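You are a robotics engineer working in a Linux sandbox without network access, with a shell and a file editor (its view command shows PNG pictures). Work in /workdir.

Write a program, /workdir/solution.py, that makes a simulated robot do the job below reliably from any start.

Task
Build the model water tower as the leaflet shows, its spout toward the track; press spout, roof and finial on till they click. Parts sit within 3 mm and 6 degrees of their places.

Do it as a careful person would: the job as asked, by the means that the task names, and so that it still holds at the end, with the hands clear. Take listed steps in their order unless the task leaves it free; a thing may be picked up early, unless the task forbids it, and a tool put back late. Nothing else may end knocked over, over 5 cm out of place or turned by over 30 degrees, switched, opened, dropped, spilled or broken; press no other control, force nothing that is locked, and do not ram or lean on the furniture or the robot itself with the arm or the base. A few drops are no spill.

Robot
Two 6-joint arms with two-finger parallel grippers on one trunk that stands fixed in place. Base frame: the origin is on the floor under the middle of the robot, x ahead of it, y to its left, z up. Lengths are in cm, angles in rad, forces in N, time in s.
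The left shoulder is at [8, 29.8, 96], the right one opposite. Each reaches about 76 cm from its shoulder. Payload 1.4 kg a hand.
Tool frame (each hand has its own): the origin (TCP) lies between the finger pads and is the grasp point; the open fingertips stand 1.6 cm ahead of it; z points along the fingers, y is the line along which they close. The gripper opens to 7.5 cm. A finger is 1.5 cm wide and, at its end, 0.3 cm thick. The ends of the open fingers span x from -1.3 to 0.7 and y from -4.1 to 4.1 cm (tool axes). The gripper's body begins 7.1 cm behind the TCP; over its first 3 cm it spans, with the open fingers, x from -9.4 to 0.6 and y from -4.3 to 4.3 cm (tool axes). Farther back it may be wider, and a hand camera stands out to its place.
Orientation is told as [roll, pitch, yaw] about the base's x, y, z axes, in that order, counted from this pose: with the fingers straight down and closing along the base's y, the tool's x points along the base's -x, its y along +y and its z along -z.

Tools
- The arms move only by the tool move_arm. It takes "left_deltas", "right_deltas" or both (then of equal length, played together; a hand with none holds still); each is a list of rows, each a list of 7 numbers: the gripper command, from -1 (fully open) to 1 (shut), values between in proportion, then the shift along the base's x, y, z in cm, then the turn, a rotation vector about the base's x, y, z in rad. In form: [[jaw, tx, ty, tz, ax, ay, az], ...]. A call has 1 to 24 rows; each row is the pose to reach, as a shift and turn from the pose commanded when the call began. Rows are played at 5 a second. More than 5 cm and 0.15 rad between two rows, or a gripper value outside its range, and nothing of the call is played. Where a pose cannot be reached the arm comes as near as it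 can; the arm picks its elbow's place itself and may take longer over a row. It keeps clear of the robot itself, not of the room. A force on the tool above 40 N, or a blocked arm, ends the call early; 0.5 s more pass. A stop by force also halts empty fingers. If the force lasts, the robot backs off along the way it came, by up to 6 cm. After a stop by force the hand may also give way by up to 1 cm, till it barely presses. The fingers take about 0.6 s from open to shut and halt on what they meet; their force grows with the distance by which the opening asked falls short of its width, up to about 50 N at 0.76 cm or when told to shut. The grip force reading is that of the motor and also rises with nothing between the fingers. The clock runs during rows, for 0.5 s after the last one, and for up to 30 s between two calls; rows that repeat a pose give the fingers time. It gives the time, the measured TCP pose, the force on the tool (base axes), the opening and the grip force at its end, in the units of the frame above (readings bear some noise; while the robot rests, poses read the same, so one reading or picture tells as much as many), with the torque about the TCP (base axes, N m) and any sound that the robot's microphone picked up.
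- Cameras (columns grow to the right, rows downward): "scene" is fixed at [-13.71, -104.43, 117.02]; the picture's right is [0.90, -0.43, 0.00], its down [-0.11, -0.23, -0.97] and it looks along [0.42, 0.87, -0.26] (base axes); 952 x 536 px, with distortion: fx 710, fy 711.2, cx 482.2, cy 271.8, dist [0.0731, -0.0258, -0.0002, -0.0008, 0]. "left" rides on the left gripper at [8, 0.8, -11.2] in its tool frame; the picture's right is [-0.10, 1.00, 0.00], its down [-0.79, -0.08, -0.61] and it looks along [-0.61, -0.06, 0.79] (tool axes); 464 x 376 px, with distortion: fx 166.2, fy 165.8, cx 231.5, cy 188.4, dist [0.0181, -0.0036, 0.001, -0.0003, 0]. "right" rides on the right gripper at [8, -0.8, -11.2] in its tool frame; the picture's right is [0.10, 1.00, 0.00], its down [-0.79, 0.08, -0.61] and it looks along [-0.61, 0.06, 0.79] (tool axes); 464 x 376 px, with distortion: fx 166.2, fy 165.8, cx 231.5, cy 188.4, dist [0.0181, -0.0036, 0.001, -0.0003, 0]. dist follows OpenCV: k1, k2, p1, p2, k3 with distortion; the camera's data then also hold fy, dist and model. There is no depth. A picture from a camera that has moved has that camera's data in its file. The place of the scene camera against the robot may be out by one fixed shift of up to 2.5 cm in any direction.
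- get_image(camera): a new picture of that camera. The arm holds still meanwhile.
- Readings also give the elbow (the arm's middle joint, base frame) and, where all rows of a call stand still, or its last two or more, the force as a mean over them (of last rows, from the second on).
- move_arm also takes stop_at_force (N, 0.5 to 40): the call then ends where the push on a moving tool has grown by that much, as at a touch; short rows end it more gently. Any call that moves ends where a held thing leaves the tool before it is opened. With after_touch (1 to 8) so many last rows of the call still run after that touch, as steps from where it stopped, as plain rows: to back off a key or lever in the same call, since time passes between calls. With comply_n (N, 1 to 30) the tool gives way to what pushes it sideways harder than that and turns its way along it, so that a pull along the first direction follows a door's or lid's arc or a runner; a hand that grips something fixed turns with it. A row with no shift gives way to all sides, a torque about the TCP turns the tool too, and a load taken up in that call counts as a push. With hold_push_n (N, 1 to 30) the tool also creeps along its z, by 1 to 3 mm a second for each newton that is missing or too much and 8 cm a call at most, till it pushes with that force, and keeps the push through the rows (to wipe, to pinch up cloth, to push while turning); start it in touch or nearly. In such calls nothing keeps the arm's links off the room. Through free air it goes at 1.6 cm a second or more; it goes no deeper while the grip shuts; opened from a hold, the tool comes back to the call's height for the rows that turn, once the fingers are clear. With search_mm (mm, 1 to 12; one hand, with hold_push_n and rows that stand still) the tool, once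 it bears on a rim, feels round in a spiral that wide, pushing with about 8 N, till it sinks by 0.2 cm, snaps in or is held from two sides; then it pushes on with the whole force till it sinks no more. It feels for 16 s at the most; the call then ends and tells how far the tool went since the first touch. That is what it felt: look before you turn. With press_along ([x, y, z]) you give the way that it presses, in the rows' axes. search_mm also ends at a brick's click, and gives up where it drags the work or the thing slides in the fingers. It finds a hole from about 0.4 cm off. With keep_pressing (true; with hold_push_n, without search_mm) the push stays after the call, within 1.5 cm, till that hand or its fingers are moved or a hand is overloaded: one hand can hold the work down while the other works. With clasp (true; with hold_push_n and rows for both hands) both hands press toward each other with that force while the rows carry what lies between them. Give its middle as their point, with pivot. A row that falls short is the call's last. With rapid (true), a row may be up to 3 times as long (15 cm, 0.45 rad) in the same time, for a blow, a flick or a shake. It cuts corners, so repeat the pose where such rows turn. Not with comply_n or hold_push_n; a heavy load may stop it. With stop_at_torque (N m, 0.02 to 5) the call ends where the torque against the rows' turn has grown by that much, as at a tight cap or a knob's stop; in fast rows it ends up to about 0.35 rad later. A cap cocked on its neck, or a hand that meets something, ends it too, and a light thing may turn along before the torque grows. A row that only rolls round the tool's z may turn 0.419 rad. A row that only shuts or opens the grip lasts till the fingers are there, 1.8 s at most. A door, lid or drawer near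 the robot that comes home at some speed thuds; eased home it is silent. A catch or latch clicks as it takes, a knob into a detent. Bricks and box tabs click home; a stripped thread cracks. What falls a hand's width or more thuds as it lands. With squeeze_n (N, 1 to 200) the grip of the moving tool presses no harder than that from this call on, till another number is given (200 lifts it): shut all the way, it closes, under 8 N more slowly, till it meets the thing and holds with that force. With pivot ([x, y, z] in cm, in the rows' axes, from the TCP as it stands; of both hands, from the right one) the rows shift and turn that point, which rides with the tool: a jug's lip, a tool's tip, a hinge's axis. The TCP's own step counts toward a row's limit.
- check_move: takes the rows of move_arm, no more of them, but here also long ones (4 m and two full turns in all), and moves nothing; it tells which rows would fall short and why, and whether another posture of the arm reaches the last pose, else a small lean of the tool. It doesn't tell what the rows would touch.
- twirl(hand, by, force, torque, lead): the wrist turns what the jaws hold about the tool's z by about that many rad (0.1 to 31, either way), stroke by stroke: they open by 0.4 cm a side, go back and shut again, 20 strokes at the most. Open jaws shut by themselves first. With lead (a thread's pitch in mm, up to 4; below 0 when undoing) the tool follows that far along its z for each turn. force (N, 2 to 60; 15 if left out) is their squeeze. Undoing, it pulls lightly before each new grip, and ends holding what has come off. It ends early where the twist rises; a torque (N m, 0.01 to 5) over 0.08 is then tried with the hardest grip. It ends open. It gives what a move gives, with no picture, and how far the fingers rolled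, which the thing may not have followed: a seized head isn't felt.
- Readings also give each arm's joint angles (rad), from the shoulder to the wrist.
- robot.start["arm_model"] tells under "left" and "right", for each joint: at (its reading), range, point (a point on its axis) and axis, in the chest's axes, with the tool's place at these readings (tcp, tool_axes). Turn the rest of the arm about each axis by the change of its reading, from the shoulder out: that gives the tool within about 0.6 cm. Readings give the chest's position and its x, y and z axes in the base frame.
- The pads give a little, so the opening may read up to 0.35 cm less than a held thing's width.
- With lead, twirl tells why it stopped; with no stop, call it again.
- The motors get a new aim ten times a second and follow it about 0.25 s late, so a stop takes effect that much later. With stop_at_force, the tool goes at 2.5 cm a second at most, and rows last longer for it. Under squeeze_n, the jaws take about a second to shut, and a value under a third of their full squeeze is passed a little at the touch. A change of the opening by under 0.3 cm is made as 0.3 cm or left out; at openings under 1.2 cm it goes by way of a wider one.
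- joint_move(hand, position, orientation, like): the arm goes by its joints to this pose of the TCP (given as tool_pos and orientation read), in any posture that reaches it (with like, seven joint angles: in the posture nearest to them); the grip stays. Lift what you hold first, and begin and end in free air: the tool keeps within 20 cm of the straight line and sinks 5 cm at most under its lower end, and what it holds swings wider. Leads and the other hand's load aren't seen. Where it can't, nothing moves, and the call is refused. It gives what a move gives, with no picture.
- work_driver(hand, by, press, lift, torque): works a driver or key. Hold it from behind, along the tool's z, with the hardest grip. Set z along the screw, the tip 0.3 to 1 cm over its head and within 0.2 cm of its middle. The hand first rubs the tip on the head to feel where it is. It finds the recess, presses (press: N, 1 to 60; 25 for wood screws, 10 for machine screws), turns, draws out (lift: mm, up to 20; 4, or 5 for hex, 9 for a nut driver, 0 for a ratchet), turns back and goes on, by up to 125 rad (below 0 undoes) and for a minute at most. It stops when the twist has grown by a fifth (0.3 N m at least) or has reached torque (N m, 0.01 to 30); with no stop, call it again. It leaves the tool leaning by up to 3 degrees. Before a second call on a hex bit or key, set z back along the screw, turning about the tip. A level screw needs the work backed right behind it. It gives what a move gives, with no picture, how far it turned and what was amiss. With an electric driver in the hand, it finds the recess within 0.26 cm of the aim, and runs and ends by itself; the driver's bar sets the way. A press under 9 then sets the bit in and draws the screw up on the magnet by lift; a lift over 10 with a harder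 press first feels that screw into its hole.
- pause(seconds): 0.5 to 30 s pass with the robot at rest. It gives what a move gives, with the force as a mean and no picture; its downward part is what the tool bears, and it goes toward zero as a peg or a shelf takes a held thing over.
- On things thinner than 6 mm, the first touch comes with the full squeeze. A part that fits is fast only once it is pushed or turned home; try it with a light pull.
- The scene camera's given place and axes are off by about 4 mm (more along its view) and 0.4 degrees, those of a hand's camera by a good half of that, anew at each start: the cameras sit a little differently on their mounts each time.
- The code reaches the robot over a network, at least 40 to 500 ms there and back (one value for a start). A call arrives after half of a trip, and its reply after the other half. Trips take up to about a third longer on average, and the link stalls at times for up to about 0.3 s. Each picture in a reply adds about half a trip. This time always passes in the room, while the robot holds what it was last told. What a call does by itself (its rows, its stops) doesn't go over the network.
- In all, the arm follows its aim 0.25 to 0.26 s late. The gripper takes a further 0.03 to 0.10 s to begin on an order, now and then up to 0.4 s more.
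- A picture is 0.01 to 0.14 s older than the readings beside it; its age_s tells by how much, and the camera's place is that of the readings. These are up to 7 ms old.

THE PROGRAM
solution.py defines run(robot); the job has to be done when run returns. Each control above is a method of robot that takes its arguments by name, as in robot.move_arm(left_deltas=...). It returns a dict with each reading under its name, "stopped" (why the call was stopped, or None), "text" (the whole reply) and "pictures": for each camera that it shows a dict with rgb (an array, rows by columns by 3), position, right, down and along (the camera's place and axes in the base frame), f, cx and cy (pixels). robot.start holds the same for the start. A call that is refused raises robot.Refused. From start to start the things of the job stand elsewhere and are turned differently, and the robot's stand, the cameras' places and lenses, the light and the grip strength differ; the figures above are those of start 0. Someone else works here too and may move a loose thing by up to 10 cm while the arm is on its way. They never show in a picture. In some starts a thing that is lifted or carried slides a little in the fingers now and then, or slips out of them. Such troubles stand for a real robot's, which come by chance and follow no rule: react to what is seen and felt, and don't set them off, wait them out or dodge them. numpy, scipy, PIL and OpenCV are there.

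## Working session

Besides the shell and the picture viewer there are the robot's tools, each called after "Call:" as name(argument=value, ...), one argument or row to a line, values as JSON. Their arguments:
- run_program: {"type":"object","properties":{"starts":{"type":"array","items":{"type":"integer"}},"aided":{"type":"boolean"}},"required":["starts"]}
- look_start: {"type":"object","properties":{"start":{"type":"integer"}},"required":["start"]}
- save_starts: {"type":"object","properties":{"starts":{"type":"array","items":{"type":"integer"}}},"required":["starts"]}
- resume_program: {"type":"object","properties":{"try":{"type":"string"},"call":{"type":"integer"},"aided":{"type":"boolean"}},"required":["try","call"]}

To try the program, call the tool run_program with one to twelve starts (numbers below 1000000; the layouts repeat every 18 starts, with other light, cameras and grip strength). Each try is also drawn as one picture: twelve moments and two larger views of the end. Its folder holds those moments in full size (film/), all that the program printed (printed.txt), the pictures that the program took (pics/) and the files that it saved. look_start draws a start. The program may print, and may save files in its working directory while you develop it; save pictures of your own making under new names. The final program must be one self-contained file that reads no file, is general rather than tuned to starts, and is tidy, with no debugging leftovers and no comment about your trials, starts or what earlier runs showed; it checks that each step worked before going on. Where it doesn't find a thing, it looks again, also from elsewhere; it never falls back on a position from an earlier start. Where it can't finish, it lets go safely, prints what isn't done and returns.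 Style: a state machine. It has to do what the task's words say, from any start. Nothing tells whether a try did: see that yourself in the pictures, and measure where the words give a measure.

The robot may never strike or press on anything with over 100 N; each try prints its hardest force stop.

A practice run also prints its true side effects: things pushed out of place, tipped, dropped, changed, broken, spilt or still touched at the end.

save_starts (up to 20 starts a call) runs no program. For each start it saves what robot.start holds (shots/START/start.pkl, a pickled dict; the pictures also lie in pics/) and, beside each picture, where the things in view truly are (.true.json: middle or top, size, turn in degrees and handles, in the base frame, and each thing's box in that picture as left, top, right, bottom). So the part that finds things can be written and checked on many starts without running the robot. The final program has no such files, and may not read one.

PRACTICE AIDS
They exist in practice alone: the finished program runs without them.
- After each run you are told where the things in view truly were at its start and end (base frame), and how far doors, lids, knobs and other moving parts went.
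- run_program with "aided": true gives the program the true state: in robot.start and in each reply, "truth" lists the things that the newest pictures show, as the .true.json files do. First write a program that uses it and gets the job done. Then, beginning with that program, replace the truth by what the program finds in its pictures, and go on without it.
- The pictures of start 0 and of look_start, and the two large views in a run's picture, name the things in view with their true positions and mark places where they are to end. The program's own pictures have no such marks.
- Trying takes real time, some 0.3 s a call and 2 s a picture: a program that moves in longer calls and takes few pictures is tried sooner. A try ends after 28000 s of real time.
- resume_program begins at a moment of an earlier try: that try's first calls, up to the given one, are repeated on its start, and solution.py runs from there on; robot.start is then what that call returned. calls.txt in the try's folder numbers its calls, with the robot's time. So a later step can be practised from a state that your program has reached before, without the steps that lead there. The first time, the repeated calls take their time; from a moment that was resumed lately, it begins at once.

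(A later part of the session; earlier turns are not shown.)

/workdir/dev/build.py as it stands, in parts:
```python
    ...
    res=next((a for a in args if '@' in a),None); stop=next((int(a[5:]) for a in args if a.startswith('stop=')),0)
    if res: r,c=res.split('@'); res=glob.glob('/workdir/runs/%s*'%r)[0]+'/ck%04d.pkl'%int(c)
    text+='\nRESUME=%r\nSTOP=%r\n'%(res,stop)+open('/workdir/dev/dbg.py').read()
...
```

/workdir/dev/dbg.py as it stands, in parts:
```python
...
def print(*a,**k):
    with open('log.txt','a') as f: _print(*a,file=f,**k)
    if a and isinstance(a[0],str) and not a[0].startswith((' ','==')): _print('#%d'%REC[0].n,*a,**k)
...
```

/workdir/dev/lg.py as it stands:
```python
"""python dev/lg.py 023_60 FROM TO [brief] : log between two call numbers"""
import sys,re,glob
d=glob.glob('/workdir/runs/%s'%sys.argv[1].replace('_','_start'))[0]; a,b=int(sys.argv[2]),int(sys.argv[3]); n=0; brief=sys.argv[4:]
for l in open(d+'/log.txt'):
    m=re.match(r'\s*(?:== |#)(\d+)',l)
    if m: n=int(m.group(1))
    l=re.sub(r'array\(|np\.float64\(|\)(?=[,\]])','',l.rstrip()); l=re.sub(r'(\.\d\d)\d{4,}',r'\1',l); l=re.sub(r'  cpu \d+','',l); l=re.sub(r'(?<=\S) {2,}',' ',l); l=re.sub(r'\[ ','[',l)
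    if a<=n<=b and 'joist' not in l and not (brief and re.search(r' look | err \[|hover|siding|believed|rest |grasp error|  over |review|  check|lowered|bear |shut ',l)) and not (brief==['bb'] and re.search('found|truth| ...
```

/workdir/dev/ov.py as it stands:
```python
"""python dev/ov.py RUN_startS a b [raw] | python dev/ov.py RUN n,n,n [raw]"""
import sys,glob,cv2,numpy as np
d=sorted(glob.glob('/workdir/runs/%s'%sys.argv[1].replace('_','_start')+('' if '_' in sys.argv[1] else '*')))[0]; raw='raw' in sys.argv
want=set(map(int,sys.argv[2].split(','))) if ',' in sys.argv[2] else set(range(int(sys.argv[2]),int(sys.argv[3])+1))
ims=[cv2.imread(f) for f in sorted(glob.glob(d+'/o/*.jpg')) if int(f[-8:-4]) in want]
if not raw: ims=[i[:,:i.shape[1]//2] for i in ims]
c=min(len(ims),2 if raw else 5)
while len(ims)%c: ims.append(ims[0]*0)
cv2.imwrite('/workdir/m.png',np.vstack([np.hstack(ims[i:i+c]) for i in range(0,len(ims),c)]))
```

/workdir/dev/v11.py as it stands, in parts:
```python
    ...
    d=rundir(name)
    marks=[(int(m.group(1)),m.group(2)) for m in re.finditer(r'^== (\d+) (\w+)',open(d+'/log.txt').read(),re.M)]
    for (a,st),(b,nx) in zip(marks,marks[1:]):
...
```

```bash
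cd /workdir; python dev/ov.py 029_14 50,51,93,94,117,118; python dev/lg.py 029_14 130 200 | cut -c1-170 | grep -v look | head -70
```

```text
         casing err [-0.15 -0.02 0.02] y-90 t0
         casing err [-0. -0.17 -0.06] y-90 t0
         casing err [-0.04 -0.12 -0.01] y-91 t0
  hover [0. 0. 0.] [-0.036 0.076 1.151 -0. 0.002 0.005]
         casing err [-0.01 -0.13 0. ] y-91 t1
  hover [0. 0. 0.] [-0.003 -0.014 0.965 0.006 0.003 0.004]
     over 0.15 sunk 0.03 [-3.5 -2.5 3.9]
     over 0.4 sunk 0.08 [-3. -2.5 5.7]
     over 0.7 sunk 0.12 [-5.1 -6.2 7.3]
         casing err [-0.04 -0.1 0.04] y-89 t1
  hover [0.113 -0.072 0.028] [0.055 -0.013 1.108 -0.003 0.005 0.031]
         casing err [-0.02 -0.14 -0.02] y-89 t1
  hover [0.113 -0.072 0.028] [0.102 -0.049 1.142 -0.001 -0.002 0.029]
     over 0.15 sunk 0.04 [-4.8 -3.9 5.1]
     over 0.4 sunk 0.09 [-6.5 -5.3 6.4]
     over 0.7 sunk 0.09 [-6.3 -5.8 7.8]
         casing err [-0.01 -0.07 0.03] y-93 t2
  hover [-0.038 0.142 -0.028] [-0.143 0.076 0.992 -0.015 0.012 -0.028]
         casing err [-0.02 -0.08 -0.04] y-93 t2
  hover [-0.038 0.142 -0.028] [-0.02 0.08 1.023 -0.011 0.005 -0.024]
     over 0.15 sunk -0.04 [-3.5 -2.2 4.3]
     over 0.4 sunk -0.02 [-4.6 -3.1 4.8]
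     over 0.7 sunk 0.05 [-7. -5.9 8.1]
fit: the frost casing does not go in
== 163 RECOVER frost casing
== 163 CHOOSE frost casing
== 163 EXAMINE frost casing
      believed 112 frost casing [52.37 2.885 86.499] [-0.978 -0.009 -0.209] 0.88/59 0.79/19 0.60/25
      found 116 frost casing [52.34 2.942 86.525] [-0.979 -0.009 -0.201] 0.88/63 0.80/19 0.58/23
      found 114 frost casing [52.356 2.944 86.529] [-0.977 -0.009 -0.211] 0.87/59 0.74/20 0.60/24
== 172 PLAN frost casing
   plan [('right', [51.5, 3.4, 89. ], [0.84, -0.49, -0.23], 1.92, None, ('right', [44.5, 2.5, 76.1], [0.19, -0.09, -0.98], 1.92, 3.62, ('right', [44. , 2.9, 75.9], [0.58,
== 172 SET_DOWN frost casing
         casing err [-0.11 -0.08 -0.09] y-97 t90
         casing err [-0.05 -0.11 -0.1 ] y-97 t90
  lowered [-0.09 0.054 0.289] [-2.4 -3. 3.5] [0.021 -0.01 -0.109 -0.006 0.003 -0.002]
== 184 CHOOSE frost casing
      truth [46.8 1.9 75. ] (150.0, 90) est [46.686 1.285 74.986] -120 90
== 184 INSPECT frost casing
      believed (165, 'frost casing', [46.657, 1.418, 75.003], [-0.864, 0.504, 0.006], '0.83/88 0.78/64')
      found 171 frost casing [46.658 1.483 74.966] [-0.865 0.502 0.006] 0.78/65 0.82/89
      found 170 frost casing [46.645 1.486 74.966] [0.865 -0.502 -0.006] 0.79/63 0.83/90
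      rest frost casing [-0. 0. -0. -0.004 -0.004 0. ] 0.13
      siding [0.004 0.061] [106. 79.]
      siding [0.022 0.064] [39. 93.]
      siding [0.006 0.062] [45. 106.]
      upright 1.53 [-0.864 0.504 0.005]
== 192 PLAN frost casing
      truth [46.8 1.9 75. ] (150.0, 90) est [46.661 1.414 75.003] -120 90
   plan [('right', [44. , 2.9, 75.9], [0.58, -0.33, -0.75], 2.0, 3.7, ('right', [51.4, 3.5, 79.7], [0.41, 0.62, -0.67], 2.0, 3.7] 2.41
== 192 TAKE frost casing
         casing err [-0.01 -0.08 -0.03] y183 t90
         casing err [-0.02 -0.08 -0.05] y183 t90
         casing err [-0.02 -0.08 -0.06] y183 t90
  grasp error [0.007 -0.011 -0.067 0.002 -0.002 -0.003]
  shut 1.92 2.0 [0.9 2.6 -0.6]
```

View /workdir/m.png

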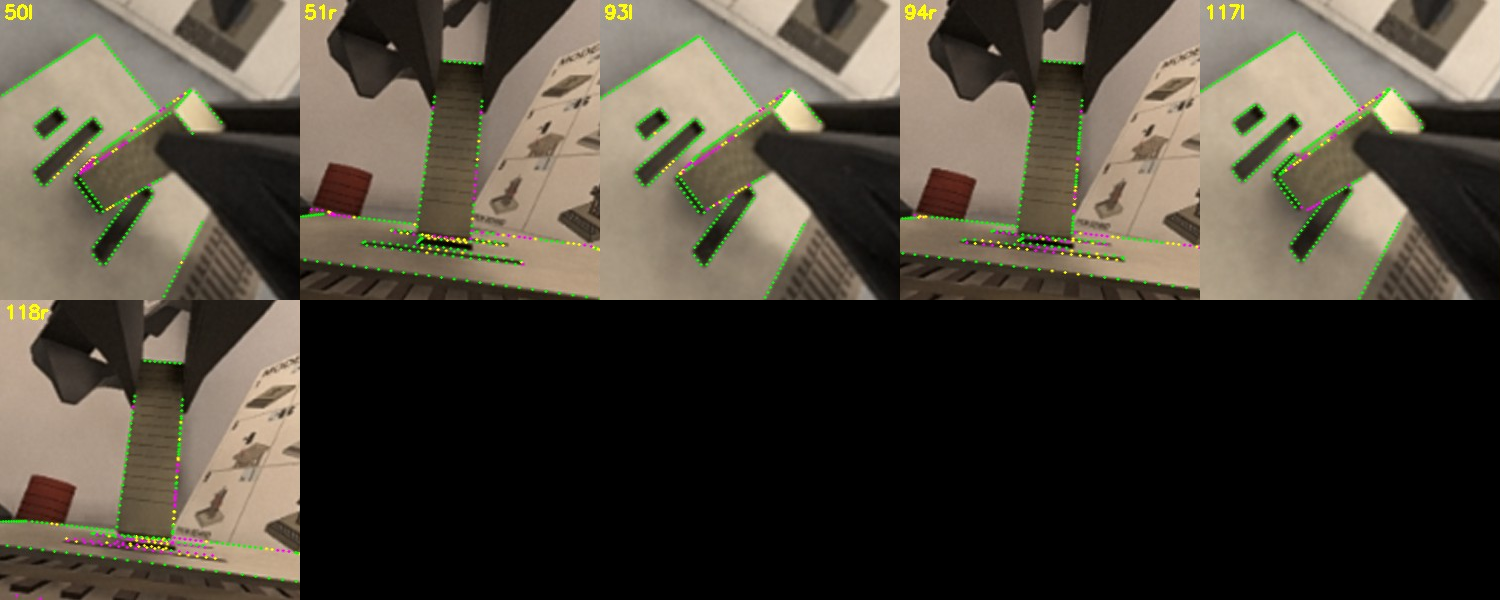

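```bash
cd /workdir; grep -l "search_mm" -r src_bak* dev tmp runs/*/calls.txt 2>/dev/null | head -20; ls runs | head -80 | tr '\n' ' '; ls dev
```

```text
002_start4 003_start4 005_start4 006_start4 007_start4 008_start4 009_start4 010_start4 011_start4 012_start4 013_start4 014_start4 015_start4 016_start4 017_start0 017_start1 017_start2 017_start3 017_start4 017_start5 017_start6 017_start7 017_start8 018_start10 018_start11 018_start12 018_start13 018_start14 018_start15 018_start16 018_start17 018_start9 019_start0 019_start2 020_start0 020_start13 020_start2 020_start7 021_start13 022_start0 022_start3 022_start4 022_start7 023_start55 023_start59 023_start60 023_start62 023_start64 023_start69 024_start0 025_start0 026_start0 027_start0 028_start16 028_start17 028_start59 028_start60 028_start62 028_start69 029_start11 029_start12 029_start14 029_start17 029_start59 029_start60 029_start9 P.json
P0.json
__pycache__
all.sh
ba.py
ba5.pkl
ba6.pkl
build.py
crops.py
dbg.py
ed.py
ex.py
fs.py
harness.py
hv.pkl
lay4.pkl
lg.py
mock.py
ov.py
pparts.py
rect.py
replay.py
sh.py
sheet.py
steps.py
sv.py
t1.py
t10.py
t11.py
t12.py
t13.py
t14.py
t15.py
t16.py
t17.py
t18.py
t19.py
t2.py
t20.py
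t21.py
t22.py
t23.py
t24.py
t25.py
t26.py
t27.py
t28.py
t29.py
t3.py
t30.py
t31.py
t4.py
t40.py
t41.py
t5.py
t6.py
t7.py
t8.py
t9.py
tk.py
tr.py
tt.py
u1.py
u2.py
u3.py
u4.py
u5.py
u6.py
u7.py
u8.py
u9.py
v1.py
v10.py
v10c.py
v10s.sh
v11.py
v2.py
v3.py
v4.py
v5.py
v6.py
v7.py
v8.py
v9.py
vw.py
```

```bash
cd /workdir; cat > dev/pk.py <<'EOF'
"""python dev/pk.py PREFIX.. : pecks per FIT"""
import sys,re,glob
import numpy as np
rows=[]
for d in sorted(sum((glob.glob('/workdir/runs/%s*'%p) for p in sys.argv[1:]),[])):
    try: L=open(d+'/log.txt').read().split('\n')
    except: continue
    cur=None; plan=''
    for l in L:
        if l.strip().startswith('plan'): plan=l
        m=re.match(r'== (\d+) (\w+) (.*?) +cpu',l)
        if m:
            if cur: cur['end']=int(m.group(1)); cur['next']=m.group(2); rows.append(cur); cur=None
            if m.group(2)=='FIT':
                z=re.findall(r'array\(\[([^\]]*)\]\)',plan)
                cur=dict(run=d.split('/')[-1],n=int(m.group(1)),part=m.group(3),pecks=0,hov=0,z=z[3].replace(' ','') if len(z)>3 else '',arm=plan.strip()[8:9],errs=[])
        elif cur:
            if re.match(r' +over 0.15|  +over 0.05',l): cur['pecks']+=1; cur['errs'].append(cur.get('e',''))
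            if l.startswith('  hover'): cur['hov']+=1
            m=re.search(r' err (\[[^\]]*\])',l)
            if m: cur['e']=re.sub(r' +',' ',m.group(1))
for r in rows: print(r['run'],r['n'],r['part'][-6:],r['arm'],r['z'],'pecks',r['pecks'],'hov',r['hov'],'calls',r['end']-r['n'],r['next'][:4],r['errs'][0] if r['errs'] else '')
import collections
c=collections.defaultdict(list)
for r in rows:
    if r['pecks']: c[r['part']].append(r['pecks'])
for k,v in c.items(): print(k,v)
EOF
python dev/pk.py 028 029
```

```text
028_start16 60 casing l -0.06,-0.89,-0.46 pecks 3 hov 8 calls 48 RELE [0.08 0.22 0.05]
028_start16 130 bent r 0.01,0.13,-0.99 pecks 4 hov 7 calls 46 RELE [ 0.09 -0.1 -0.11]
028_start16 200 bent l -0.01,-0.28,-0.96 pecks 3 hov 9 calls 49 RELE [ 0.11 0.06 -0.07]
028_start16 277 atform l 0.,0.01,-1. pecks 1 hov 1 calls 18 RELE [ 0.05 -0.01 -0.13]
028_start16 387 spout l -0.03,-0.6,-0.8 pecks 2 hov 3 calls 45 RELE [-0.02 0.02 -0.11]
028_start16 472 tank l 0.,-0.,-1. pecks 1 hov 1 calls 19 RELE [ 0.13 0.01 -0.02]
028_start16 524 roof l 0.,-0.01,-1. pecks 1 hov 1 calls 19 PRES [ 0.03 0.08 -0.07]
028_start16 611 finial r 0.44,0.02,-0.9 pecks 0 hov 0 calls 6 RECO 
028_start16 682 finial r -0.2,0.98,0.02 pecks 1 hov 1 calls 20 RELE [0.1 0.1 0.16]
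028_start16 821 ladder l -0.01,-0.3,-0.95 pecks 1 hov 4 calls 29 RELE [0.25 0.17 0. ]
028_start17 41 casing r 0.1,-0.05,-0.99 pecks 1 hov 4 calls 30 RELE [ 0.11 -0.01 0.11]
028_start17 93 bent r 0.05,0.11,-0.99 pecks 4 hov 5 calls 46 RELE [ 0.13 0.16 -0.36]
028_start17 193 bent l -0.4,-0.77,-0.49 pecks 8 hov 26 calls 117 RECO [ 0.08 0.11 -0.11]
028_start17 320 bent l -0.41,-0.78,-0.48 pecks 7 hov 19 calls 93 RELE [ 0.05 0.08 -0.06]
028_start17 436 bent r 0.01,0.01,-1. pecks 1 hov 1 calls 18 RELE [ 0.02 -0.03 -0.07]
028_start17 479 atform l -0.01,-0.01,-1. pecks 1 hov 2 calls 22 RELE [-0.02 0.04 0.01]
028_start59 73 casing l 0.12,-0.91,-0.39 pecks 1 hov 3 calls 26 RELE [ 0.06 -0.01 0.02]
028_start59 127 bent l 0.1,-0.7,-0.71 pecks 1 hov 1 calls 19 RELE [-0.03 0.03 -0.07]
028_start59 175 bent l 0.07,-0.47,-0.88 pecks 1 hov 2 calls 24 RELE [-0.06 -0.1 -0.09]
028_start59 221 atform l 0.04,-0.29,-0.95 pecks 0 hov 0 calls 7 RECO 
028_start60 48 casing r 0.1,0.47,-0.88 pecks 3 hov 10 calls 54 RELE [-0.03 -0.08 0.04]
028_start60 123 bent r 0.08,0.47,-0.88 pecks 1 hov 5 calls 31 RELE [-0.14 -0.03 0.1 ]
028_start60 179 bent l -0.09,-0.56,-0.82 pecks 1 hov 3 calls 25 RELE [-0.01 0.06 -0.06]
028_start60 226 atform l 0.01,0.,-1. pecks 0 hov 0 calls 8 RECO 
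028_start62 63 casing r 0.85,0.34,-0.4 pecks 3 hov 4 calls 33 RELE [ 0.02 -0.07 0. ]
028_start62 117 bent r 0.19,0.07,-0.98 pecks 1 hov 3 calls 26 RELE [ 0.08 -0.11 -0.11]
028_start62 166 bent r 0.36,0.14,-0.92 pecks 2 hov 4 calls 32 RELE [ 0.09 -0.15 0.04]
028_start62 219 atform l 0.,0.,-1. pecks 2 hov 6 calls 37 RELE [ 0.03 -0.08 -0.04]
028_start62 317 spout r -0.36,0.88,-0.31 pecks 1 hov 1 calls 34 RELE [ 0.01 -0.02 -0.11]
028_start62 390 tank l -0.04,-0.09,-1. pecks 1 hov 3 calls 24 RELE [ 0.15 0.07 -0. ]
028_start62 441 roof l -0.12,-0.29,-0.95 pecks 1 hov 1 calls 17 PRES [ 0.16 0.02 -0.06]
028_start62 489 finial l -0.13,-0.9,-0.42 pecks 1 hov 1 calls 19 RELE [-0.05 0.04 0.07]
028_start62 564 ladder l 0.34,-0.92,-0.22 pecks 8 hov 17 calls 91 RECO [-0.04 0.45 -0.07]
028_start62 764 ladder l 0.29,0.1,-0.95 pecks 5 hov 12 calls 66 RELE [ 0.08 -0.04 -0.36]
028_start69 95 casing l 0.57,-0.08,-0.82 pecks 1 hov 5 calls 31 RELE [-0.04 -0.06 0.04]
028_start69 152 bent r 0.13,0.71,-0.69 pecks 1 hov 4 calls 27 RELE [-0. -0.07 -0.07]
028_start69 202 bent r 0.15,0.84,-0.52 pecks 2 hov 7 calls 41 RELE [-0.12 -0.09 -0.1 ]
028_start69 266 atform l 0.45,-0.38,-0.81 pecks 1 hov 2 calls 21 RELE [ 0.07 0.1 -0.07]
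028_start69 365 spout l 0.74,-0.11,-0.66 pecks 1 hov 4 calls 46 RELE [ 0.04 -0.06 -0.01]
028_start69 447 tank l 0.38,-0.54,-0.75 pecks 1 hov 4 calls 28 RELE [ 0.08 -0.01 -0.02]
028_start69 506 roof l 0.68,-0.13,-0.72 pecks 1 hov 1 calls 18 RELE [ 0.1 -0.04 0. ]
028_start69 617 finial l 0.35,-0.94,0.04 pecks 1 hov 1 calls 19 RELE [0.08 0.01 0.02]
028_start69 742 ladder r 0.99,-0.08,-0.1 pecks 2 hov 3 calls 28 RELE [-0.15 -0.07 0.06]
029_start11 45 casing r 0.28,-0.02,-0.96 pecks 1 hov 2 calls 24 RELE [0.02 0.04 0.04]
029_start11 90 bent r 0.02,0.24,-0.97 pecks 1 hov 1 calls 18 RELE [ 0.04 -0.14 -0.02]
029_start11 132 bent r 0.02,0.38,-0.92 pecks 1 hov 2 calls 25 RELE [ 0.05 -0.08 -0.01]
029_start11 183 atform l 0.02,0.21,-0.98 pecks 1 hov 1 calls 19 RELE [ 0.05 -0.04 0.02]
029_start11 301 spout l -0.02,-0.3,-0.95 pecks 1 hov 2 calls 39 RELE [ 0.07 -0.02 -0.09]
029_start11 380 tank l -0.,-0.01,-1. pecks 1 hov 4 calls 27 RELE [0.13 0.02 0.03]
029_start11 435 roof l -0.,-0.01,-1. pecks 1 hov 3 calls 27 PRES [ 0.1 0.06 -0.04]
029_start11 492 finial l 0.99,-0.06,-0.11 pecks 1 hov 2 calls 26 RELE [0.17 0.03 0.01]
029_start11 581 ladder l 0.95,-0.07,-0.31 pecks 1 hov 2 calls 22 RELE [ 0.15 0. -0.04]
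029_start12 42 casing r 0.52,0.08,-0.85 pecks 2 hov 2 calls 26 RELE [ 0.02 -0.07 0.02]
029_start12 90 bent r 0.38,0.05,-0.92 pecks 1 hov 1 calls 19 RELE [-0.02 0.05 -0.03]
029_start12 135 bent r 0.47,0.07,-0.88 pecks 9 hov 22 calls 129 RECO [-0.03 0. -0.02]
029_start12 273 bent r 0.49,0.07,-0.87 pecks 1 hov 1 calls 18 RELE [ 0.27 -0.02 -0.11]
029_start12 351 atform l 0.73,0.1,-0.67 pecks 1 hov 1 calls 19 RELE [ 0.07 0.1 -0.04]
029_start12 433 spout r -0.14,0.94,-0.3 pecks 2 hov 3 calls 41 RELE [-0.02 0.05 -0.1 ]
029_start12 527 tank l 0.41,-0.54,-0.74 pecks 1 hov 2 calls 22 RELE [0.05 0.12 0.05]
029_start12 579 roof l 0.68,-0.08,-0.72 pecks 9 hov 21 calls 128 RECO [ 0.16 0.14 -0.02]
029_start12 715 roof l 0.4,-0.51,-0.76 pecks 1 hov 4 calls 29 RELE [ 0.26 0.04 -0.14]
029_start12 806 finial r 0.64,-0.48,-0.6 pecks 1 hov 3 calls 28 RELE [0.07 0.03 0.01]
029_start12 942 ladder l 0.12,-0.99,-0.11 pecks 9 hov 23 calls 133 RECO [-0.1 0.41 0.15]
029_start12 1086 ladder l 0.11,-0.99,-0.11 pecks 3 hov 5 calls 46 RECO [-0.12 0.25 0.05]
029_start12 1141 ladder l 0.11,-0.99,-0.11 pecks 1 hov 3 calls 24 RELE [-0.13 0.2 0.03]
029_start14 35 casing r 0.53,0.79,-0.3 pecks 9 hov 22 calls 128 RECO [ 0.03 0.04 -0.02]
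029_start14 204 casing r 0.41,0.6,-0.68 pecks 2 hov 2 calls 26 RELE [ 0.01 -0.06 -0.05]
029_start14 251 bent r 0.27,0.4,-0.88 pecks 1 hov 5 calls 33 RELE [ 0.1 0.08 -0.04]
029_start14 306 bent r 0.31,0.48,-0.82 pecks 6 hov 19 calls 106 RECO [ 0.03 -0.02 -0.06]
029_start14 427 bent r 0.37,0.56,-0.74 pecks 4 hov 9 calls 65 RELE [ 0.07 -0.01 -0.1 ]
029_start14 517 atform r 0.26,0.43,-0.86 pecks 1 hov 1 calls 20 RELE [ 0.06 0.04 -0.02]
029_start14 622 spout r 0.2,0.35,-0.92 pecks 1 hov 2 calls 44 RELE [ 0.11 0.06 -0.07]
029_start14 719 tank l 0.08,-0.39,-0.92 pecks 1 hov 5 calls 36 RELE [0.16 0.01 0.07]
029_start14 786 roof l 0.19,-0.37,-0.91 pecks 1 hov 5 calls 33 PRES [ 0.25 0. -0.07]
029_start14 853 finial r 1.,-0.06,0.04 pecks 5 hov 7 calls 60 RELE [ 0.19 -0.01 0.14]
029_start14 976 ladder l 0.82,-0.53,-0.22 pecks 1 hov 1 calls 21 RELE [0.17 0.05 0.03]
029_start17 44 casing r 0.1,-0.03,-0.99 pecks 1 hov 1 calls 21 RELE [-0.07 0.05 0.07]
029_start17 87 bent r 0.06,0.11,-0.99 pecks 1 hov 2 calls 25 RELE [-0.01 -0.06 -0.01]
029_start17 139 bent r 0.01,0.02,-1. pecks 2 hov 2 calls 25 RELE [ 0.06 0.03 -0.02]
029_start17 191 atform l -0.01,-0.01,-1. pecks 1 hov 1 calls 19 RELE [0.06 0.07 0.04]
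029_start17 344 spout l 0.16,0.3,-0.94 pecks 1 hov 1 calls 33 RELE [ 0.03 0.08 -0.09]
029_start17 420 tank l 0.1,0.03,-0.99 pecks 1 hov 2 calls 22 RELE [-0. -0.05 0.02]
029_start17 467 roof l 0.,0.01,-1. pecks 1 hov 1 calls 19 PRES [ 0.1 0.12 -0.01]
029_start17 559 finial l 0.29,-0.92,-0.25 pecks 1 hov 1 calls 19 RELE [ 0. 0.04 -0.02]
029_start17 630 ladder r 0.31,0.6,-0.74 pecks 1 hov 4 calls 28 RELE [0.07 0.02 0.11]
029_start59 107 casing l 0.92,0.11,-0.36 pecks 1 hov 2 calls 24 RELE [ 0.05 -0.13 0.11]
029_start59 159 bent l 0.09,-0.72,-0.69 pecks 1 hov 3 calls 25 RELE [ 0.02 -0.05 0. ]
029_start59 213 bent l 0.06,-0.46,-0.88 pecks 1 hov 2 calls 23 RELE [-0.11 -0. -0.05]
029_start59 262 atform l 0.05,-0.29,-0.96 pecks 1 hov 2 calls 22 RELE [ 0.05 0.08 -0.02]
029_start59 382 spout r 0.94,0.12,-0.32 pecks 2 hov 2 calls 47 RELE [ 0.04 -0.01 -0.04]
029_start59 473 tank l 0.36,-0.15,-0.92 pecks 3 hov 3 calls 33 RELE [0.13 0.09 0. ]
029_start59 568 roof l 0.41,0.03,-0.91 pecks 1 hov 1 calls 19 PRES [ 0.23 0.06 -0.11]
029_start59 619 finial l 0.92,0.38,0.05 pecks 1 hov 2 calls 23 RELE [0.23 0.2 0.05]
029_start60 113 casing r 0.89,-0.18,-0.43 pecks 2 hov 7 calls 42 RELE [ 0.11 0. -0.05]
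029_start60 176 bent r 0.09,0.47,-0.88 pecks 2 hov 8 calls 43 RELE [ 0. -0.03 -0.02]
029_start60 246 bent l -0.09,-0.55,-0.83 pecks 1 hov 2 calls 24 RELE [-0.01 0.07 -0.05]
029_start60 292 atform l 0.,0.,-1. pecks 1 hov 3 calls 27 RELE [ 0.05 0.06 -0.04]
029_start60 467 spout l -0.03,-0.14,-0.99 pecks 1 hov 3 calls 41 RELE [ 0.05 -0.01 -0.04]
029_start60 578 tank l 0.04,-0.09,-0.99 pecks 1 hov 1 calls 20 RELE [0.09 0.13 0.01]
029_start60 627 roof l 0.17,-0.26,-0.95 pecks 1 hov 1 calls 18 PRES [ 0.05 0.17 -0.22]
029_start60 686 finial l 0.73,0.55,-0.41 pecks 5 hov 9 calls 66 RELE [ 0.19 0.18 -0.3 ]
029_start60 834 ladder l -0.02,-0.09,-1. pecks 2 hov 5 calls 37 RELE [ 0.05 0.12 -0.03]
029_start9 48 casing r 0.49,0.45,-0.75 pecks 7 hov 16 calls 103 RELE [ 0.06 -0.21 0.02]
029_start9 174 bent r 0.42,0.38,-0.83 pecks 3 hov 8 calls 50 RELE [ 0.02 -0.12 0.03]
029_start9 249 bent r 0.29,0.26,-0.92 pecks 1 hov 5 calls 31 RELE [ 0.03 -0.03 -0.01]
029_start9 307 atform l 0.15,-0.5,-0.85 pecks 1 hov 5 calls 31 RELE [ 0.06 0.02 -0.05]
029_start9 368 spout l 0.61,-0.68,-0.41 pecks 1 hov 2 calls 36 RELE [-0.03 0.04 -0.06]
029_start9 450 tank l 0.48,-0.02,-0.88 pecks 1 hov 3 calls 24 RELE [ 0.03 -0.08 0.12]
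029_start9 498 roof l 0.52,-0.02,-0.85 pecks 1 hov 2 calls 21 PRES [ 0.07 -0.07 -0.1 ]
029_start9 551 finial r 0.3,0.95,0.01 pecks 1 hov 2 calls 23 RELE [-0.11 -0.17 -0.11]
029_start9 636 ladder r 0.49,0.45,-0.75 pecks 1 hov 1 calls 19 RELE [ 0.03 -0.15 0.1 ]
frost casing [3, 1, 1, 3, 3, 1, 1, 2, 9, 2, 1, 1, 2, 7]
bent [4, 3, 4, 8, 7, 1, 1, 1, 1, 1, 1, 2, 1, 2, 1, 1, 1, 9, 1, 1, 6, 4, 1, 2, 1, 1, 2, 1, 3, 1]
platform [1, 1, 2, 1, 1, 1, 1, 1, 1, 1, 1]
spout [2, 1, 1, 1, 2, 1, 1, 2, 1, 1]
tank [1, 1, 1, 1, 1, 1, 1, 3, 1, 1]
roof [1, 1, 1, 1, 9, 1, 1, 1, 1, 1, 1]
finial [1, 1, 1, 1, 1, 5, 1, 1, 5, 1]
ladder [1, 8, 5, 2, 1, 9, 3, 1, 1, 1, 2, 1]
```

```bash
cd /workdir; sed -n 1,215p src/e_world.py; head -c 600 runs/029_start14/calls.txt
```

```text
from d_parts import *
from contextlib import contextmanager, suppress


class Trouble(Exception):
    """A step did not go as planned; the state machine decides what comes next."""


class Outdated(Trouble):
    """Things lie a little otherwise than the plan assumed."""


class Missing(Trouble):
    """A body is not where it was."""

    def __init__(self, body):
        super().__init__("the %s is not where it was" % body.name)
        self.body = body


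# ----------------------------------------------------------------------------
# An arm: its readings, its commands, and where it truly is
# ----------------------------------------------------------------------------
OFFSETS, BASE, PLAY, MOUNT = (slice(i, i + 6) for i in range(0, 24, 6))
JOINT_PLAY = np.array([0.0022, 0.0015, 0.0015, 0.002, 0.003, 0.003])


class Arm:
    """The readings come from the motors. error holds the estimate of what lies between them and the truth:
    joint offsets, a nudge of the arm's foot, the joints' play since the last move, and a nudge of the camera."""

    def __init__(self, robot, name, first):
        start = robot.start
        self.robot, self.name, self.slot = robot, name, np.arange(first, first + 24)
        self.side = 1 if name == "left" else -1
        chest = pose(np.array(start["chest axes"]).T, start["chest position"])
        self.kin = Kinematics(start["arm_model"][name], chest)
        self.foot = pose(None, self.kin.points[0])
        self.error = np.zeros(24)
        self.load, self.load_width, self.opening = None, 0.0, OPEN
        self.sent = pose(from_rpy(start[name + "_orientation"]), start[name + "_tool_pos"])
        self.lens = View(start["pictures"][name])
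        self.mount = inv(self.sent) @ self.lens.T
        self.take(start)
        self.rested = self.q

    @property
    def lags(self):
        miss = gap(self.read, self.sent)
        return norm(miss[:3]) > 1.5 or norm(miss[3:]) > 0.06

    def take(self, reply):
        reading = {key[len(self.name) + 1:]: value for key, value in reply.items() if key.startswith(self.name)}
        self.width, self.force = reading["grip_width"], np.array(reading["force"])
        self.q = np.array(reading["joint angles"])[REAL_JOINTS]
        self.reads(pose(from_rpy(reading["orientation"]), reading["tool_pos"]))

    def reads(self, T):
        q = self.kin.inverse(T)
        self.read, self.q = T, self.q if np.isnan(q).any() else q
        self.refresh()

    def refresh(self):
        self.base = nudged(self.foot, self.error[BASE]) @ inv(self.foot)
        self.tool = self.chain(self.q + self.error[PLAY])[2]
        self.camera = self.tool @ nudged(self.mount, self.error[MOUNT])

    def chain(self, q):
        """The true places of the joints' points and axes and of the tool when the joints read q."""
        points, axes, T = self.kin.chain(q + self.error[OFFSETS])
        return apply(self.base, points), axes @ self.base[:3, :3].T, self.base @ T

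    def joints(self, T, slack=0.0):
        """What the joints must read for the tool to be truly at T; None where that leaves less slack."""
        q = self.kin.inverse(inv(self.base) @ T) - self.error[OFFSETS]
        return q if self.kin.slack(q) >= slack else None

    def slack(self, T):
        return self.kin.slack(self.kin.inverse(inv(self.base) @ T) - self.error[OFFSETS])

    def rates(self, point):
        """How the errors nudge a frame at point that rides on the tool."""
        points, axes, _ = self.chain(self.q)
        joints = np.vstack([np.cross(axes, point - points).T, axes.T])
        return np.hstack([joints, carry(point - self.foot[:3, 3]), joints, np.zeros((6, 6))])

    def play(self, poses, **options):
        """Sends poses (as the motors should read them) as rows; gives the last reply."""
        jaw = float(np.clip(1 - 2 * self.opening / OPEN, -1, 1))
        for i in range(0, len(poses), 24):
            rows = [[jaw] + gap(self.sent, T).tolist() for T in poses[i:i + 24]]
            reply = self.robot.move_arm(**{self.name + "_deltas": rows}, **options)
            self.take(reply)
            self.sent = poses[i:i + 24][-1]
            if reply["stopped"] or "hold_push_n" in options:
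                self.sent = self.read
                break
        return reply

    def photograph(self):
        picture = self.robot.get_image(camera=self.name)["pictures"][self.name]
        view = View(picture)
        self.reads(view.T @ inv(self.mount))
        view.arm, view.T = self, self.camera
        return view


# ----------------------------------------------------------------------------
# The world: one Kalman filter over both arms' errors and all bodies' poses
# ----------------------------------------------------------------------------
SLID = spread([0.3, 0.3, 0.01], [0.001, 0.001, 0.04])
BUMPED = spread([0.5, 0.5, 0.2], [0.08, 0.08, 0.12])
SLIPPED = spread([0.25, 0.03, 0.25], [0.012, 0.08, 0.012])
ROCKED = spread([0.2, 0.2, 0.12], 0.04)
IN_SLOT = spread(0.1, 0.02)


class Body:
    """One thing. T is its pose in the room, or in the tool's frame while an arm holds it; None until it is found.
    base is the body that it is plugged into, and with which it moves. decoys are places where it was sought in vain,
    visited the poses from which it was taken, failed the holds on it that went wrong."""

    def __init__(self, part, first):
        self.part, self.shape, self.name = part, part.shape, part.name
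        self.slot = np.arange(first, first + 6)
        self.T = self.holder = self.base = None
        self.decoys, self.visited, self.failed = [], [], []

    @property
    def pose(self):
        return self.holder.tool @ self.T if self.holder else self.T

    @property
    def centre(self):
        return apply(self.pose, self.shape.centre)

    @property
    def leeway(self):
        """How it may have moved, if it is not seen where it was. What stands in a slot can only rock in it."""
        if self.base and not self.holder and self.part in (BENT, LADDER):
            rocking = carry(self.centre - self.T[:3, 3]) @ np.r_[0, 0, 0, self.T[:3, 0]]
            return 0.04 ** 2 * np.outer(rocking, rocking) + spread(0.02, 0.004)
        return SLIPPED if self.holder else ROCKED if self.base else BUMPED if self.part.pinches else SLID


class World:
    gains = []  #DBG
    def __init__(self, robot):
        self.rng = np.random.default_rng(0)
        self.arms = [Arm(robot, "left", 0), Arm(robot, "right", 24)]
        kit = [FOOTING, TRESTLE_RACK, TANK_RACK, LEAFLET, CASING, BENT, BENT, PLATFORM, SPOUT, TANK, ROOF, FINIAL,
               LADDER]
        self.bodies = [Body(part, 48 + 6 * i) for i, part in enumerate(kit)]
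        self.footing, self.trestle_rack, self.tank_rack, self.leaflet = self.bodies[:4]
        self.landmarks, self.parts = self.bodies[:3], self.bodies[4:]
        self.bents, self.platform = self.bodies[5:7], self.bodies[7]
        self.cov = np.zeros((48 + 6 * len(kit),) * 2)
        for arm in self.arms:
            sigma = np.r_[0.015, 0.015, 0.02, 0.05, 0.04, 0.04, [1.2] * 3, [0.003] * 3, JOINT_PLAY,
                          [0.22] * 3, [0.003] * 3]
            self.cov[arm.slot, arm.slot] = sigma ** 2
            self.correct(self.tool_rates(arm, arm.tool[:3, 3]), np.diag([2.5] * 3 + [0] * 3), np.zeros(6))

    def other(self, arm):
        return self.arms[arm is self.arms[0]]

    def known(self, but=()):
        return [body for body in self.bodies if body.T is not None and body not in but]

    # -- the filter
    def tool_rates(self, arm, point):
        H = np.zeros((6, len(self.cov)))
        H[:, arm.slot] = arm.rates(point)
        return H

    def camera_rates(self, arm, point):
        H = self.tool_rates(arm, point)
        H[:, arm.slot[MOUNT]] = carry(point - arm.camera[:3, 3]) @ turned(arm.tool[:3, :3])
        return H

    def body_rates(self, body, point):
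        H = self.tool_rates(body.holder, point) if body.holder else np.zeros((6, len(self.cov)))
        H[:, body.slot] = carry(point - body.pose[:3, 3]) @ turned(body.holder.tool[:3, :3] if body.holder else np.eye(3))
        return H

    def correct(self, H, info, pull):
        """Takes in evidence whose cost is 0.5 z' info z - pull' z, where z is H times the state's correction."""
        PH = self.cov @ H.T
        gain = PH @ np.linalg.inv(np.eye(6) + info @ H @ PH)
        change = gain @ pull
        self.cov -= gain @ info @ PH.T
        self.cov = (self.cov + self.cov.T) / 2
        for arm in self.arms:
            arm.error += change[arm.slot]
            arm.refresh()
        for body in self.known():
            body.T = nudged(body.T, change[body.slot])

    def snapshot(self):
        return self.cov.copy(), [arm.error.copy() for arm in self.arms], [(body.T, body.base) for body in self.bodies]

    def restore(self, snapshot):
        self.cov = snapshot[0].copy()
        for arm, error in zip(self.arms, snapshot[1]):
            arm.error = error.copy()
            arm.refresh()
        for body, state in zip(self.bodies, snapshot[2]):
            body.T, body.base = state

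    def rewrite(self, slot, H, noise):
        """The errors in slot become H times the state, plus noise."""
        rows = H @ self.cov
        corner = rows @ H.T + noise
        self.cov[slot, :], self.cov[:, slot] = rows, rows.T
        self.cov[np.ix_(slot, slot)] = corner
1 0.1 s get_image
2 0.3 s get_image
3 2.2 s move_arm
4 4.5 s move_arm
5 4.6 s get_image
6 6.1 s move_arm
7 6.2 s get_image
8 8.5 s move_arm
9 8.7 s get_image
10 10.2 s move_arm
11 10.3 s get_image
12 12.8 s move_arm
13 14.3 s move_arm
14 14.4 s get_image
15 15.9 s move_arm
16 16.0 s get_image
17 18.3 s move_arm
18 18.6 s get_image
19 20.1 s move_arm
20 20.2 s get_image
21 52.1 s move_arm
22 52.2 s get_image
23 56.8 s move_arm
24 56.9 s get_image
25 61.1 s move_arm
26 62.4 s move_arm
27 62.5 s get_image
28 63.7 s move_arm
29 63.8 s get_image
30 65.6 s move_arm
31 65.7 s get_image
32 67.9 s move
```

```bash
cd /workdir; grep -il "search\|felt\|feel" runs/*/*.txt | head; grep -rn "hold_push_n" src_bak*/*.py dev/*.py | cut -c1-220 | head -20; grep -ih "search\|felt\|feel\|since the first" runs/0{0,1}*/*.txt | cut -c1-330 | head -30
```

```text
src_bak1/e_world.py:75:            if reply["stopped"] or "hold_push_n" in options:
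src_bak2/e_world.py:76:            if reply["stopped"] or "hold_push_n" in options:
src_bak3/e_world.py:88:            if reply["stopped"] or "hold_push_n" in options:
src_bak4/e_world.py:90:            if reply["stopped"] or "hold_push_n" in options:
src_bak5/e_world.py:90:            if reply["stopped"] or "hold_push_n" in options:
src_bak6/e_world.py:90:            if reply["stopped"] or "hold_push_n" in options:
src_bak7/e_world.py:95:            if reply["stopped"] or "hold_push_n" in options:
src_bak8/e_world.py:95:            if reply["stopped"] or "hold_push_n" in options:
the right tool went since the first touch: [0.01, -0.02, 0.0]
the right tool went since the first touch: [-0.02, 0.0, -0.01]
```

```bash
cd /workdir; sed -n 215,410p src/e_world.py
```

```text
        self.cov[np.ix_(slot, slot)] = corner

    def reseat(self, arm):
        """The joints sit anew in their play."""
        arm.error[PLAY] = 0
        arm.refresh()
        self.rewrite(arm.slot[PLAY], np.zeros((6, len(self.cov))), np.diag(JOINT_PLAY) ** 2)

    def moved(self, arm):
        """With a move the joints' offsets drift, the more the farther it goes, and what is held may creep."""
        self.reseat(arm)
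        self.cov[arm.slot[OFFSETS], arm.slot[OFFSETS]] += 0.0003 ** 2 + JOINT_PLAY ** 2 * norm(arm.q - arm.rested)
        arm.rested = arm.q
        if arm.load:
            self.loosen(arm.load, SLIPPED / 200)

    def stack(self, body):
        """The body with all that is plugged into it."""
        return [body] + [rider for other in self.known() if other.base is body and not other.holder
                         for rider in self.stack(other)]

    def loosen(self, body, cov):
        """The body's stack may have moved by a nudge with this spread (about its middle, in its parent's axes)."""
        about = apply(body.T, body.shape.centre)
        G = np.zeros((len(self.cov), 6))
        for rider in self.stack(body):
            G[rider.slot] = carry(rider.T[:3, 3] - about)
            if rider.part.round:
                G[rider.slot[3:]] -= np.outer(rider.T[:3, 2], rider.T[:3, 2]) @ G[rider.slot[3:]]
        self.cov += G @ cov @ G.T

    def sway(self, by):
        """The bents may have rocked in their slots, which shifts the platform with all on it by so much."""
        across, along = self.footing.T[:3, :2].T
        G = np.zeros(len(self.cov))
        for bent in self.bents if self.platform.base and not self.platform.holder else []:
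            G[bent.slot[3:]] = -across / BENT_HEIGHT
            for rider in self.stack(self.platform):
                G[rider.slot[:3]] = along
        self.cov += by ** 2 * np.outer(G, G)

    @property
    def lean(self):
        """How far the platform has been shifted that way."""
        return apply(inv(self.footing.T), self.platform.pose[:3, 3])[1] if self.platform.base else 0.0

    def put(self, body, T, cov, holder=None):
        """Starts the body's estimate afresh."""
        if body.holder:
            body.holder.load = None
        body.T, body.holder, body.base = T, holder, None
        if holder:
            holder.load, holder.load_width = body, holder.width
        self.rewrite(body.slot, np.zeros((6, len(self.cov))), 0)
        self.loosen(body, cov)

    def let_go(self, body):
        self.rewrite(body.slot, self.body_rates(body, body.pose[:3, 3]), 0)
        body.T, body.holder.load, body.holder = body.pose, None, None

    def tie(self, body, base, T, cov):
        """Takes in that the body lies at the pose T within the spread cov, as seen from base (None: the room)."""
        point = body.pose[:3, 3]
        H = self.body_rates(body, point) - (self.body_rates(base, point) if base else 0)
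        info = np.linalg.inv(cov)
        self.correct(H, info, info @ gap(body.pose, T))

    def reframe(self, body, change):
        """Moves the body's frame by a change that leaves its shape where it is."""
        H = np.zeros((6, len(self.cov)))
        H[:, body.slot] = carry((body.T @ change - body.T)[:3, 3])
        self.rewrite(body.slot, H, 0)
        body.T = body.T @ change

    # -- pictures
    def hands(self, viewer):
        """The grippers as things that hide others: shape, pose, and how much to allow around them."""
        return [(hand_shape(round(arm.width, 1), arm is not viewer), arm.tool, 0.12 if arm is viewer else 0.3)
                for arm in self.arms]

    def postures(self):
        return {arm: (arm.q, arm.width) for arm in self.arms}

    def photograph(self, arm):
        view = arm.photograph()
        view.postures, view.fits = self.postures(), {}
        return view

    @contextmanager
    def supposing(self, postures):
        """For a while, reckons with the arms at these joint readings and openings."""
        def assume(wanted):
            for arm, (q, width) in wanted.items():
                if norm(q - arm.q) > 0.002:
                    arm.q, arm.width = q, width
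                    self.reseat(arm)

        present = self.postures()
        assume(postures)
        try:
            yield
        finally:
            assume(present)

    @contextmanager
    def recalling(self, view):
        """For a while, reckons with the arms as they stood when the view was taken."""
        with self.supposing(view.postures):
            view.T = view.arm.camera
            yield

    def scene(self, but=()):
        return [(body.shape, body.pose) for body in self.known(but)]

    def outline(self, view, body):
        return Edges(view, body.shape, body.pose, self.scene([body]), self.hands(view.arm))

    def absorb(self, view, H, fit, prior):
        """Takes in a fit, less sharp than it claims: beside the edges' bias,
        the filter is only nearly linear while the joints' offsets are still in doubt."""
        doubt = self.cov.diagonal()[view.arm.slot[OFFSETS]].sum()
        soften = np.linalg.inv(np.eye(6) + fit.info @ fit.edges.bias(fit.T, fit.T[:3, 3], 2 * doubt))
        self.correct(H, soften @ fit.info, soften @ (fit.pull + fit.info @ gap(prior, fit.T)))

    def measure_fingers(self, view):
        arm = view.arm
        H = self.tool_rates(arm, arm.tool[:3, 3]) - self.camera_rates(arm, arm.tool[:3, 3])
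        view.T = arm.camera
        fit = Fit(view, hand_shape(arm.width), arm.tool, H @ self.cov @ H.T, [], [], self.rng)
        if fit.match > 0.7:
            self.absorb(view, H, fit, arm.tool)

    def sighting(self, view, body, point):
        """How the errors nudge the body about point as the view's camera sees it, and that nudge's covariance."""
        H = self.body_rates(body, point) - self.camera_rates(view.arm, point)
        pixel = norm(body.centre - view.T[:3, 3]) / view.focal[0]
        return H, H @ self.cov @ H.T + spread(0.25 * pixel, 0.25 * pixel / body.shape.radius)

    def measure(self, view, body, hint=None):
        """Fits the body to the view, and takes the fit in if it is good."""
        with self.recalling(view):
            T = body.pose
            H, cov = self.sighting(view, body, T[:3, 3])
            fit = Fit(view, body.shape, T, cov, self.scene([body]), self.hands(view.arm), self.rng, hint)
            if fit.good:
                self.absorb(view, H, fit, T)
        return fit

    def follow(self, views, body):
        """Measures the body in the views. Where they agree poorly with it, searches all of them at once
        for a better pose within its leeway, and then farther out."""
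        before = self.snapshot()
        fits = [self.measure(view, body) for view in views]
        for farther, content in ((1, 0.7), (3, 0.45)):
            count = sum(fit.count for fit in fits)
            if count < 8 or all(fit.count < 8 or (fit.match > content and fit.surprise < 8 * farther) for fit in fits):
                break
            kept, outlines = self.snapshot(), []
            self.restore(before)
            self.loosen(body, body.leeway * farther ** 2)
            for view in views:
                with self.recalling(view):
                    outlines.append(self.outline(view, body))
                    cov = self.sighting(view, body, body.pose[:3, 3])[1]
            hint = search_pose(outlines, body.pose, cov, self.rng), spread(0.04, 0.04 / body.shape.radius)
            moved = [self.measure(view, body, hint) for view in views]
            gain = sum(fit.worth for fit in moved) - sum(fit.worth for fit in fits)
            self.gains.append((body.name, farther, round(gain, 1), round(count), round(overall(fits), 2), round(overall(moved), 2), round(norm(hint[0][:3, 3] - before[2][self.bodies.index(body)][0][:3, 3]), 2) if not body.holder else 0))  #DBG
            if overall(moved) > 0.5 and gain > (1.5 + 0.04 * count) * farther:
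                fits = moved
                self.gains[-1] += ("TAKEN",)  #DBG
            else:
                self.restore(kept)
        for view, fit in zip(views, fits):
            view.fits[body] = fit

    def look(self, arms, focus=()):
        """Views by these arms' cameras, in which the nearest landmarks and the bodies in focus are followed."""
        views = [self.photograph(arm) for arm in arms]
        landmarks = sorted(self.landmarks, key=lambda body: norm(body.centre - arms[-1].tool[:3, 3]))
        self.gains = []  #DBG
        for body in dict.fromkeys(landmarks[:2] + list(focus)):
            self.follow(views, body)
        return views

    def absent(self, views, body):
        """Whether the body's edges should be in plain sight in the views, and are not there."""
        fits = [view.fits[body] for view in views]
        return sum(fit.count for fit in fits) > 10 and not seen(views, body) and overall(fits) < 0.32


def seen(views, body):
    return any(view.fits[body].good for view in views)
```

```bash
cd /workdir; grep -l "since the first" runs/*/*.txt; for f in $(grep -l "since the first" runs/*/*.txt); do echo $f; grep -B12 -A6 "since the first" $f | cut -c1-250; done | head -80
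```

```text
runs/008_start4/printed.txt
runs/008_start4/printed.txt
left_joint angles: [0.716, 0.337, 0.0, 2.491, -0.565, 1.082, -0.045]
left_elbow: [14.09, 22.98, 120.89]
right_tool_pos: [31.64, -11.37, 80.19]
right_orientation: [-0.002, -0.133, 0.148]
right_force: [2.1, 1.4, 11.5]
right_mean force: [-0.19, -0.08, 9.75]
right_wrist_torque: [-0.11, 0.11, -0.04]
right_grip_width: 1.9
right_grasp_force: 51.9
right_joint angles: [0.599, 0.422, 0.0, 2.047, 0.552, 1.63, 0.447]
right_elbow: [16.62, -22.8, 120.11]
right joints allow a turn about the tool's z of: [1.571, -2.618]
the right tool went since the first touch: [0.01, -0.02, 0.0]
chest position: [-0.02, 0.01, 96.01]
chest axes: [[1.0, 0.0, 0.0001], [0.0, 1.0, -0.0001
sunk 0.45
   #104 look l frost casing[ok m0.56 n51 s5]
   #105 look r frost casing[ok m0.64 n56 s8]
  -> [ 0.099  0.336  0.089  0.009  0.023 -0.018] F [ 31.844 -11.16   74.027] -2.924430515843322
--
left_joint angles: [0.716, 0.337, 0.0, 2.491, -0.565, 1.082, -0.045]
left_elbow: [14.09, 22.98, 120.89]
right_tool_pos: [32.08, -11.07, 80.18]
right_orientation: [0.014, -0.108, 0.184]
right_force: [0.4, 1.0, 11.9]
right_mean force: [-0.03, -0.38, 9.83]
right_wrist_torque: [-0.09, -0.11, -0.02]
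right_grip_width: 1.9
right_grasp_force: 51.6
right_joint angles: [0.59, 0.454, 0.0, 2.004, 0.579, 1.6, 0.405]
right_elbow: [17.3, -22.49, 119.69]
right joints allow a turn about the tool's z of: [1.571, -2.618]
the right tool went since the first touch: [-0.02, 0.0, -0.01]
chest position: [-0.02, 0.01, 96.01]
chest axes: [[1.0, 0.0, 0.0001], [0.0, 1.0, 0.0], [-
sunk 0.34
   #114 look l frost casing[ok m0.57 n53 s1]
   #115 look r frost casing[ok m0.54 n54 s1]
  -> [-0.349  0.015 -0.033 -0.011 -0.     0.029] F [ 31.845 -11.159  74.032] -2.9244861026930336
```

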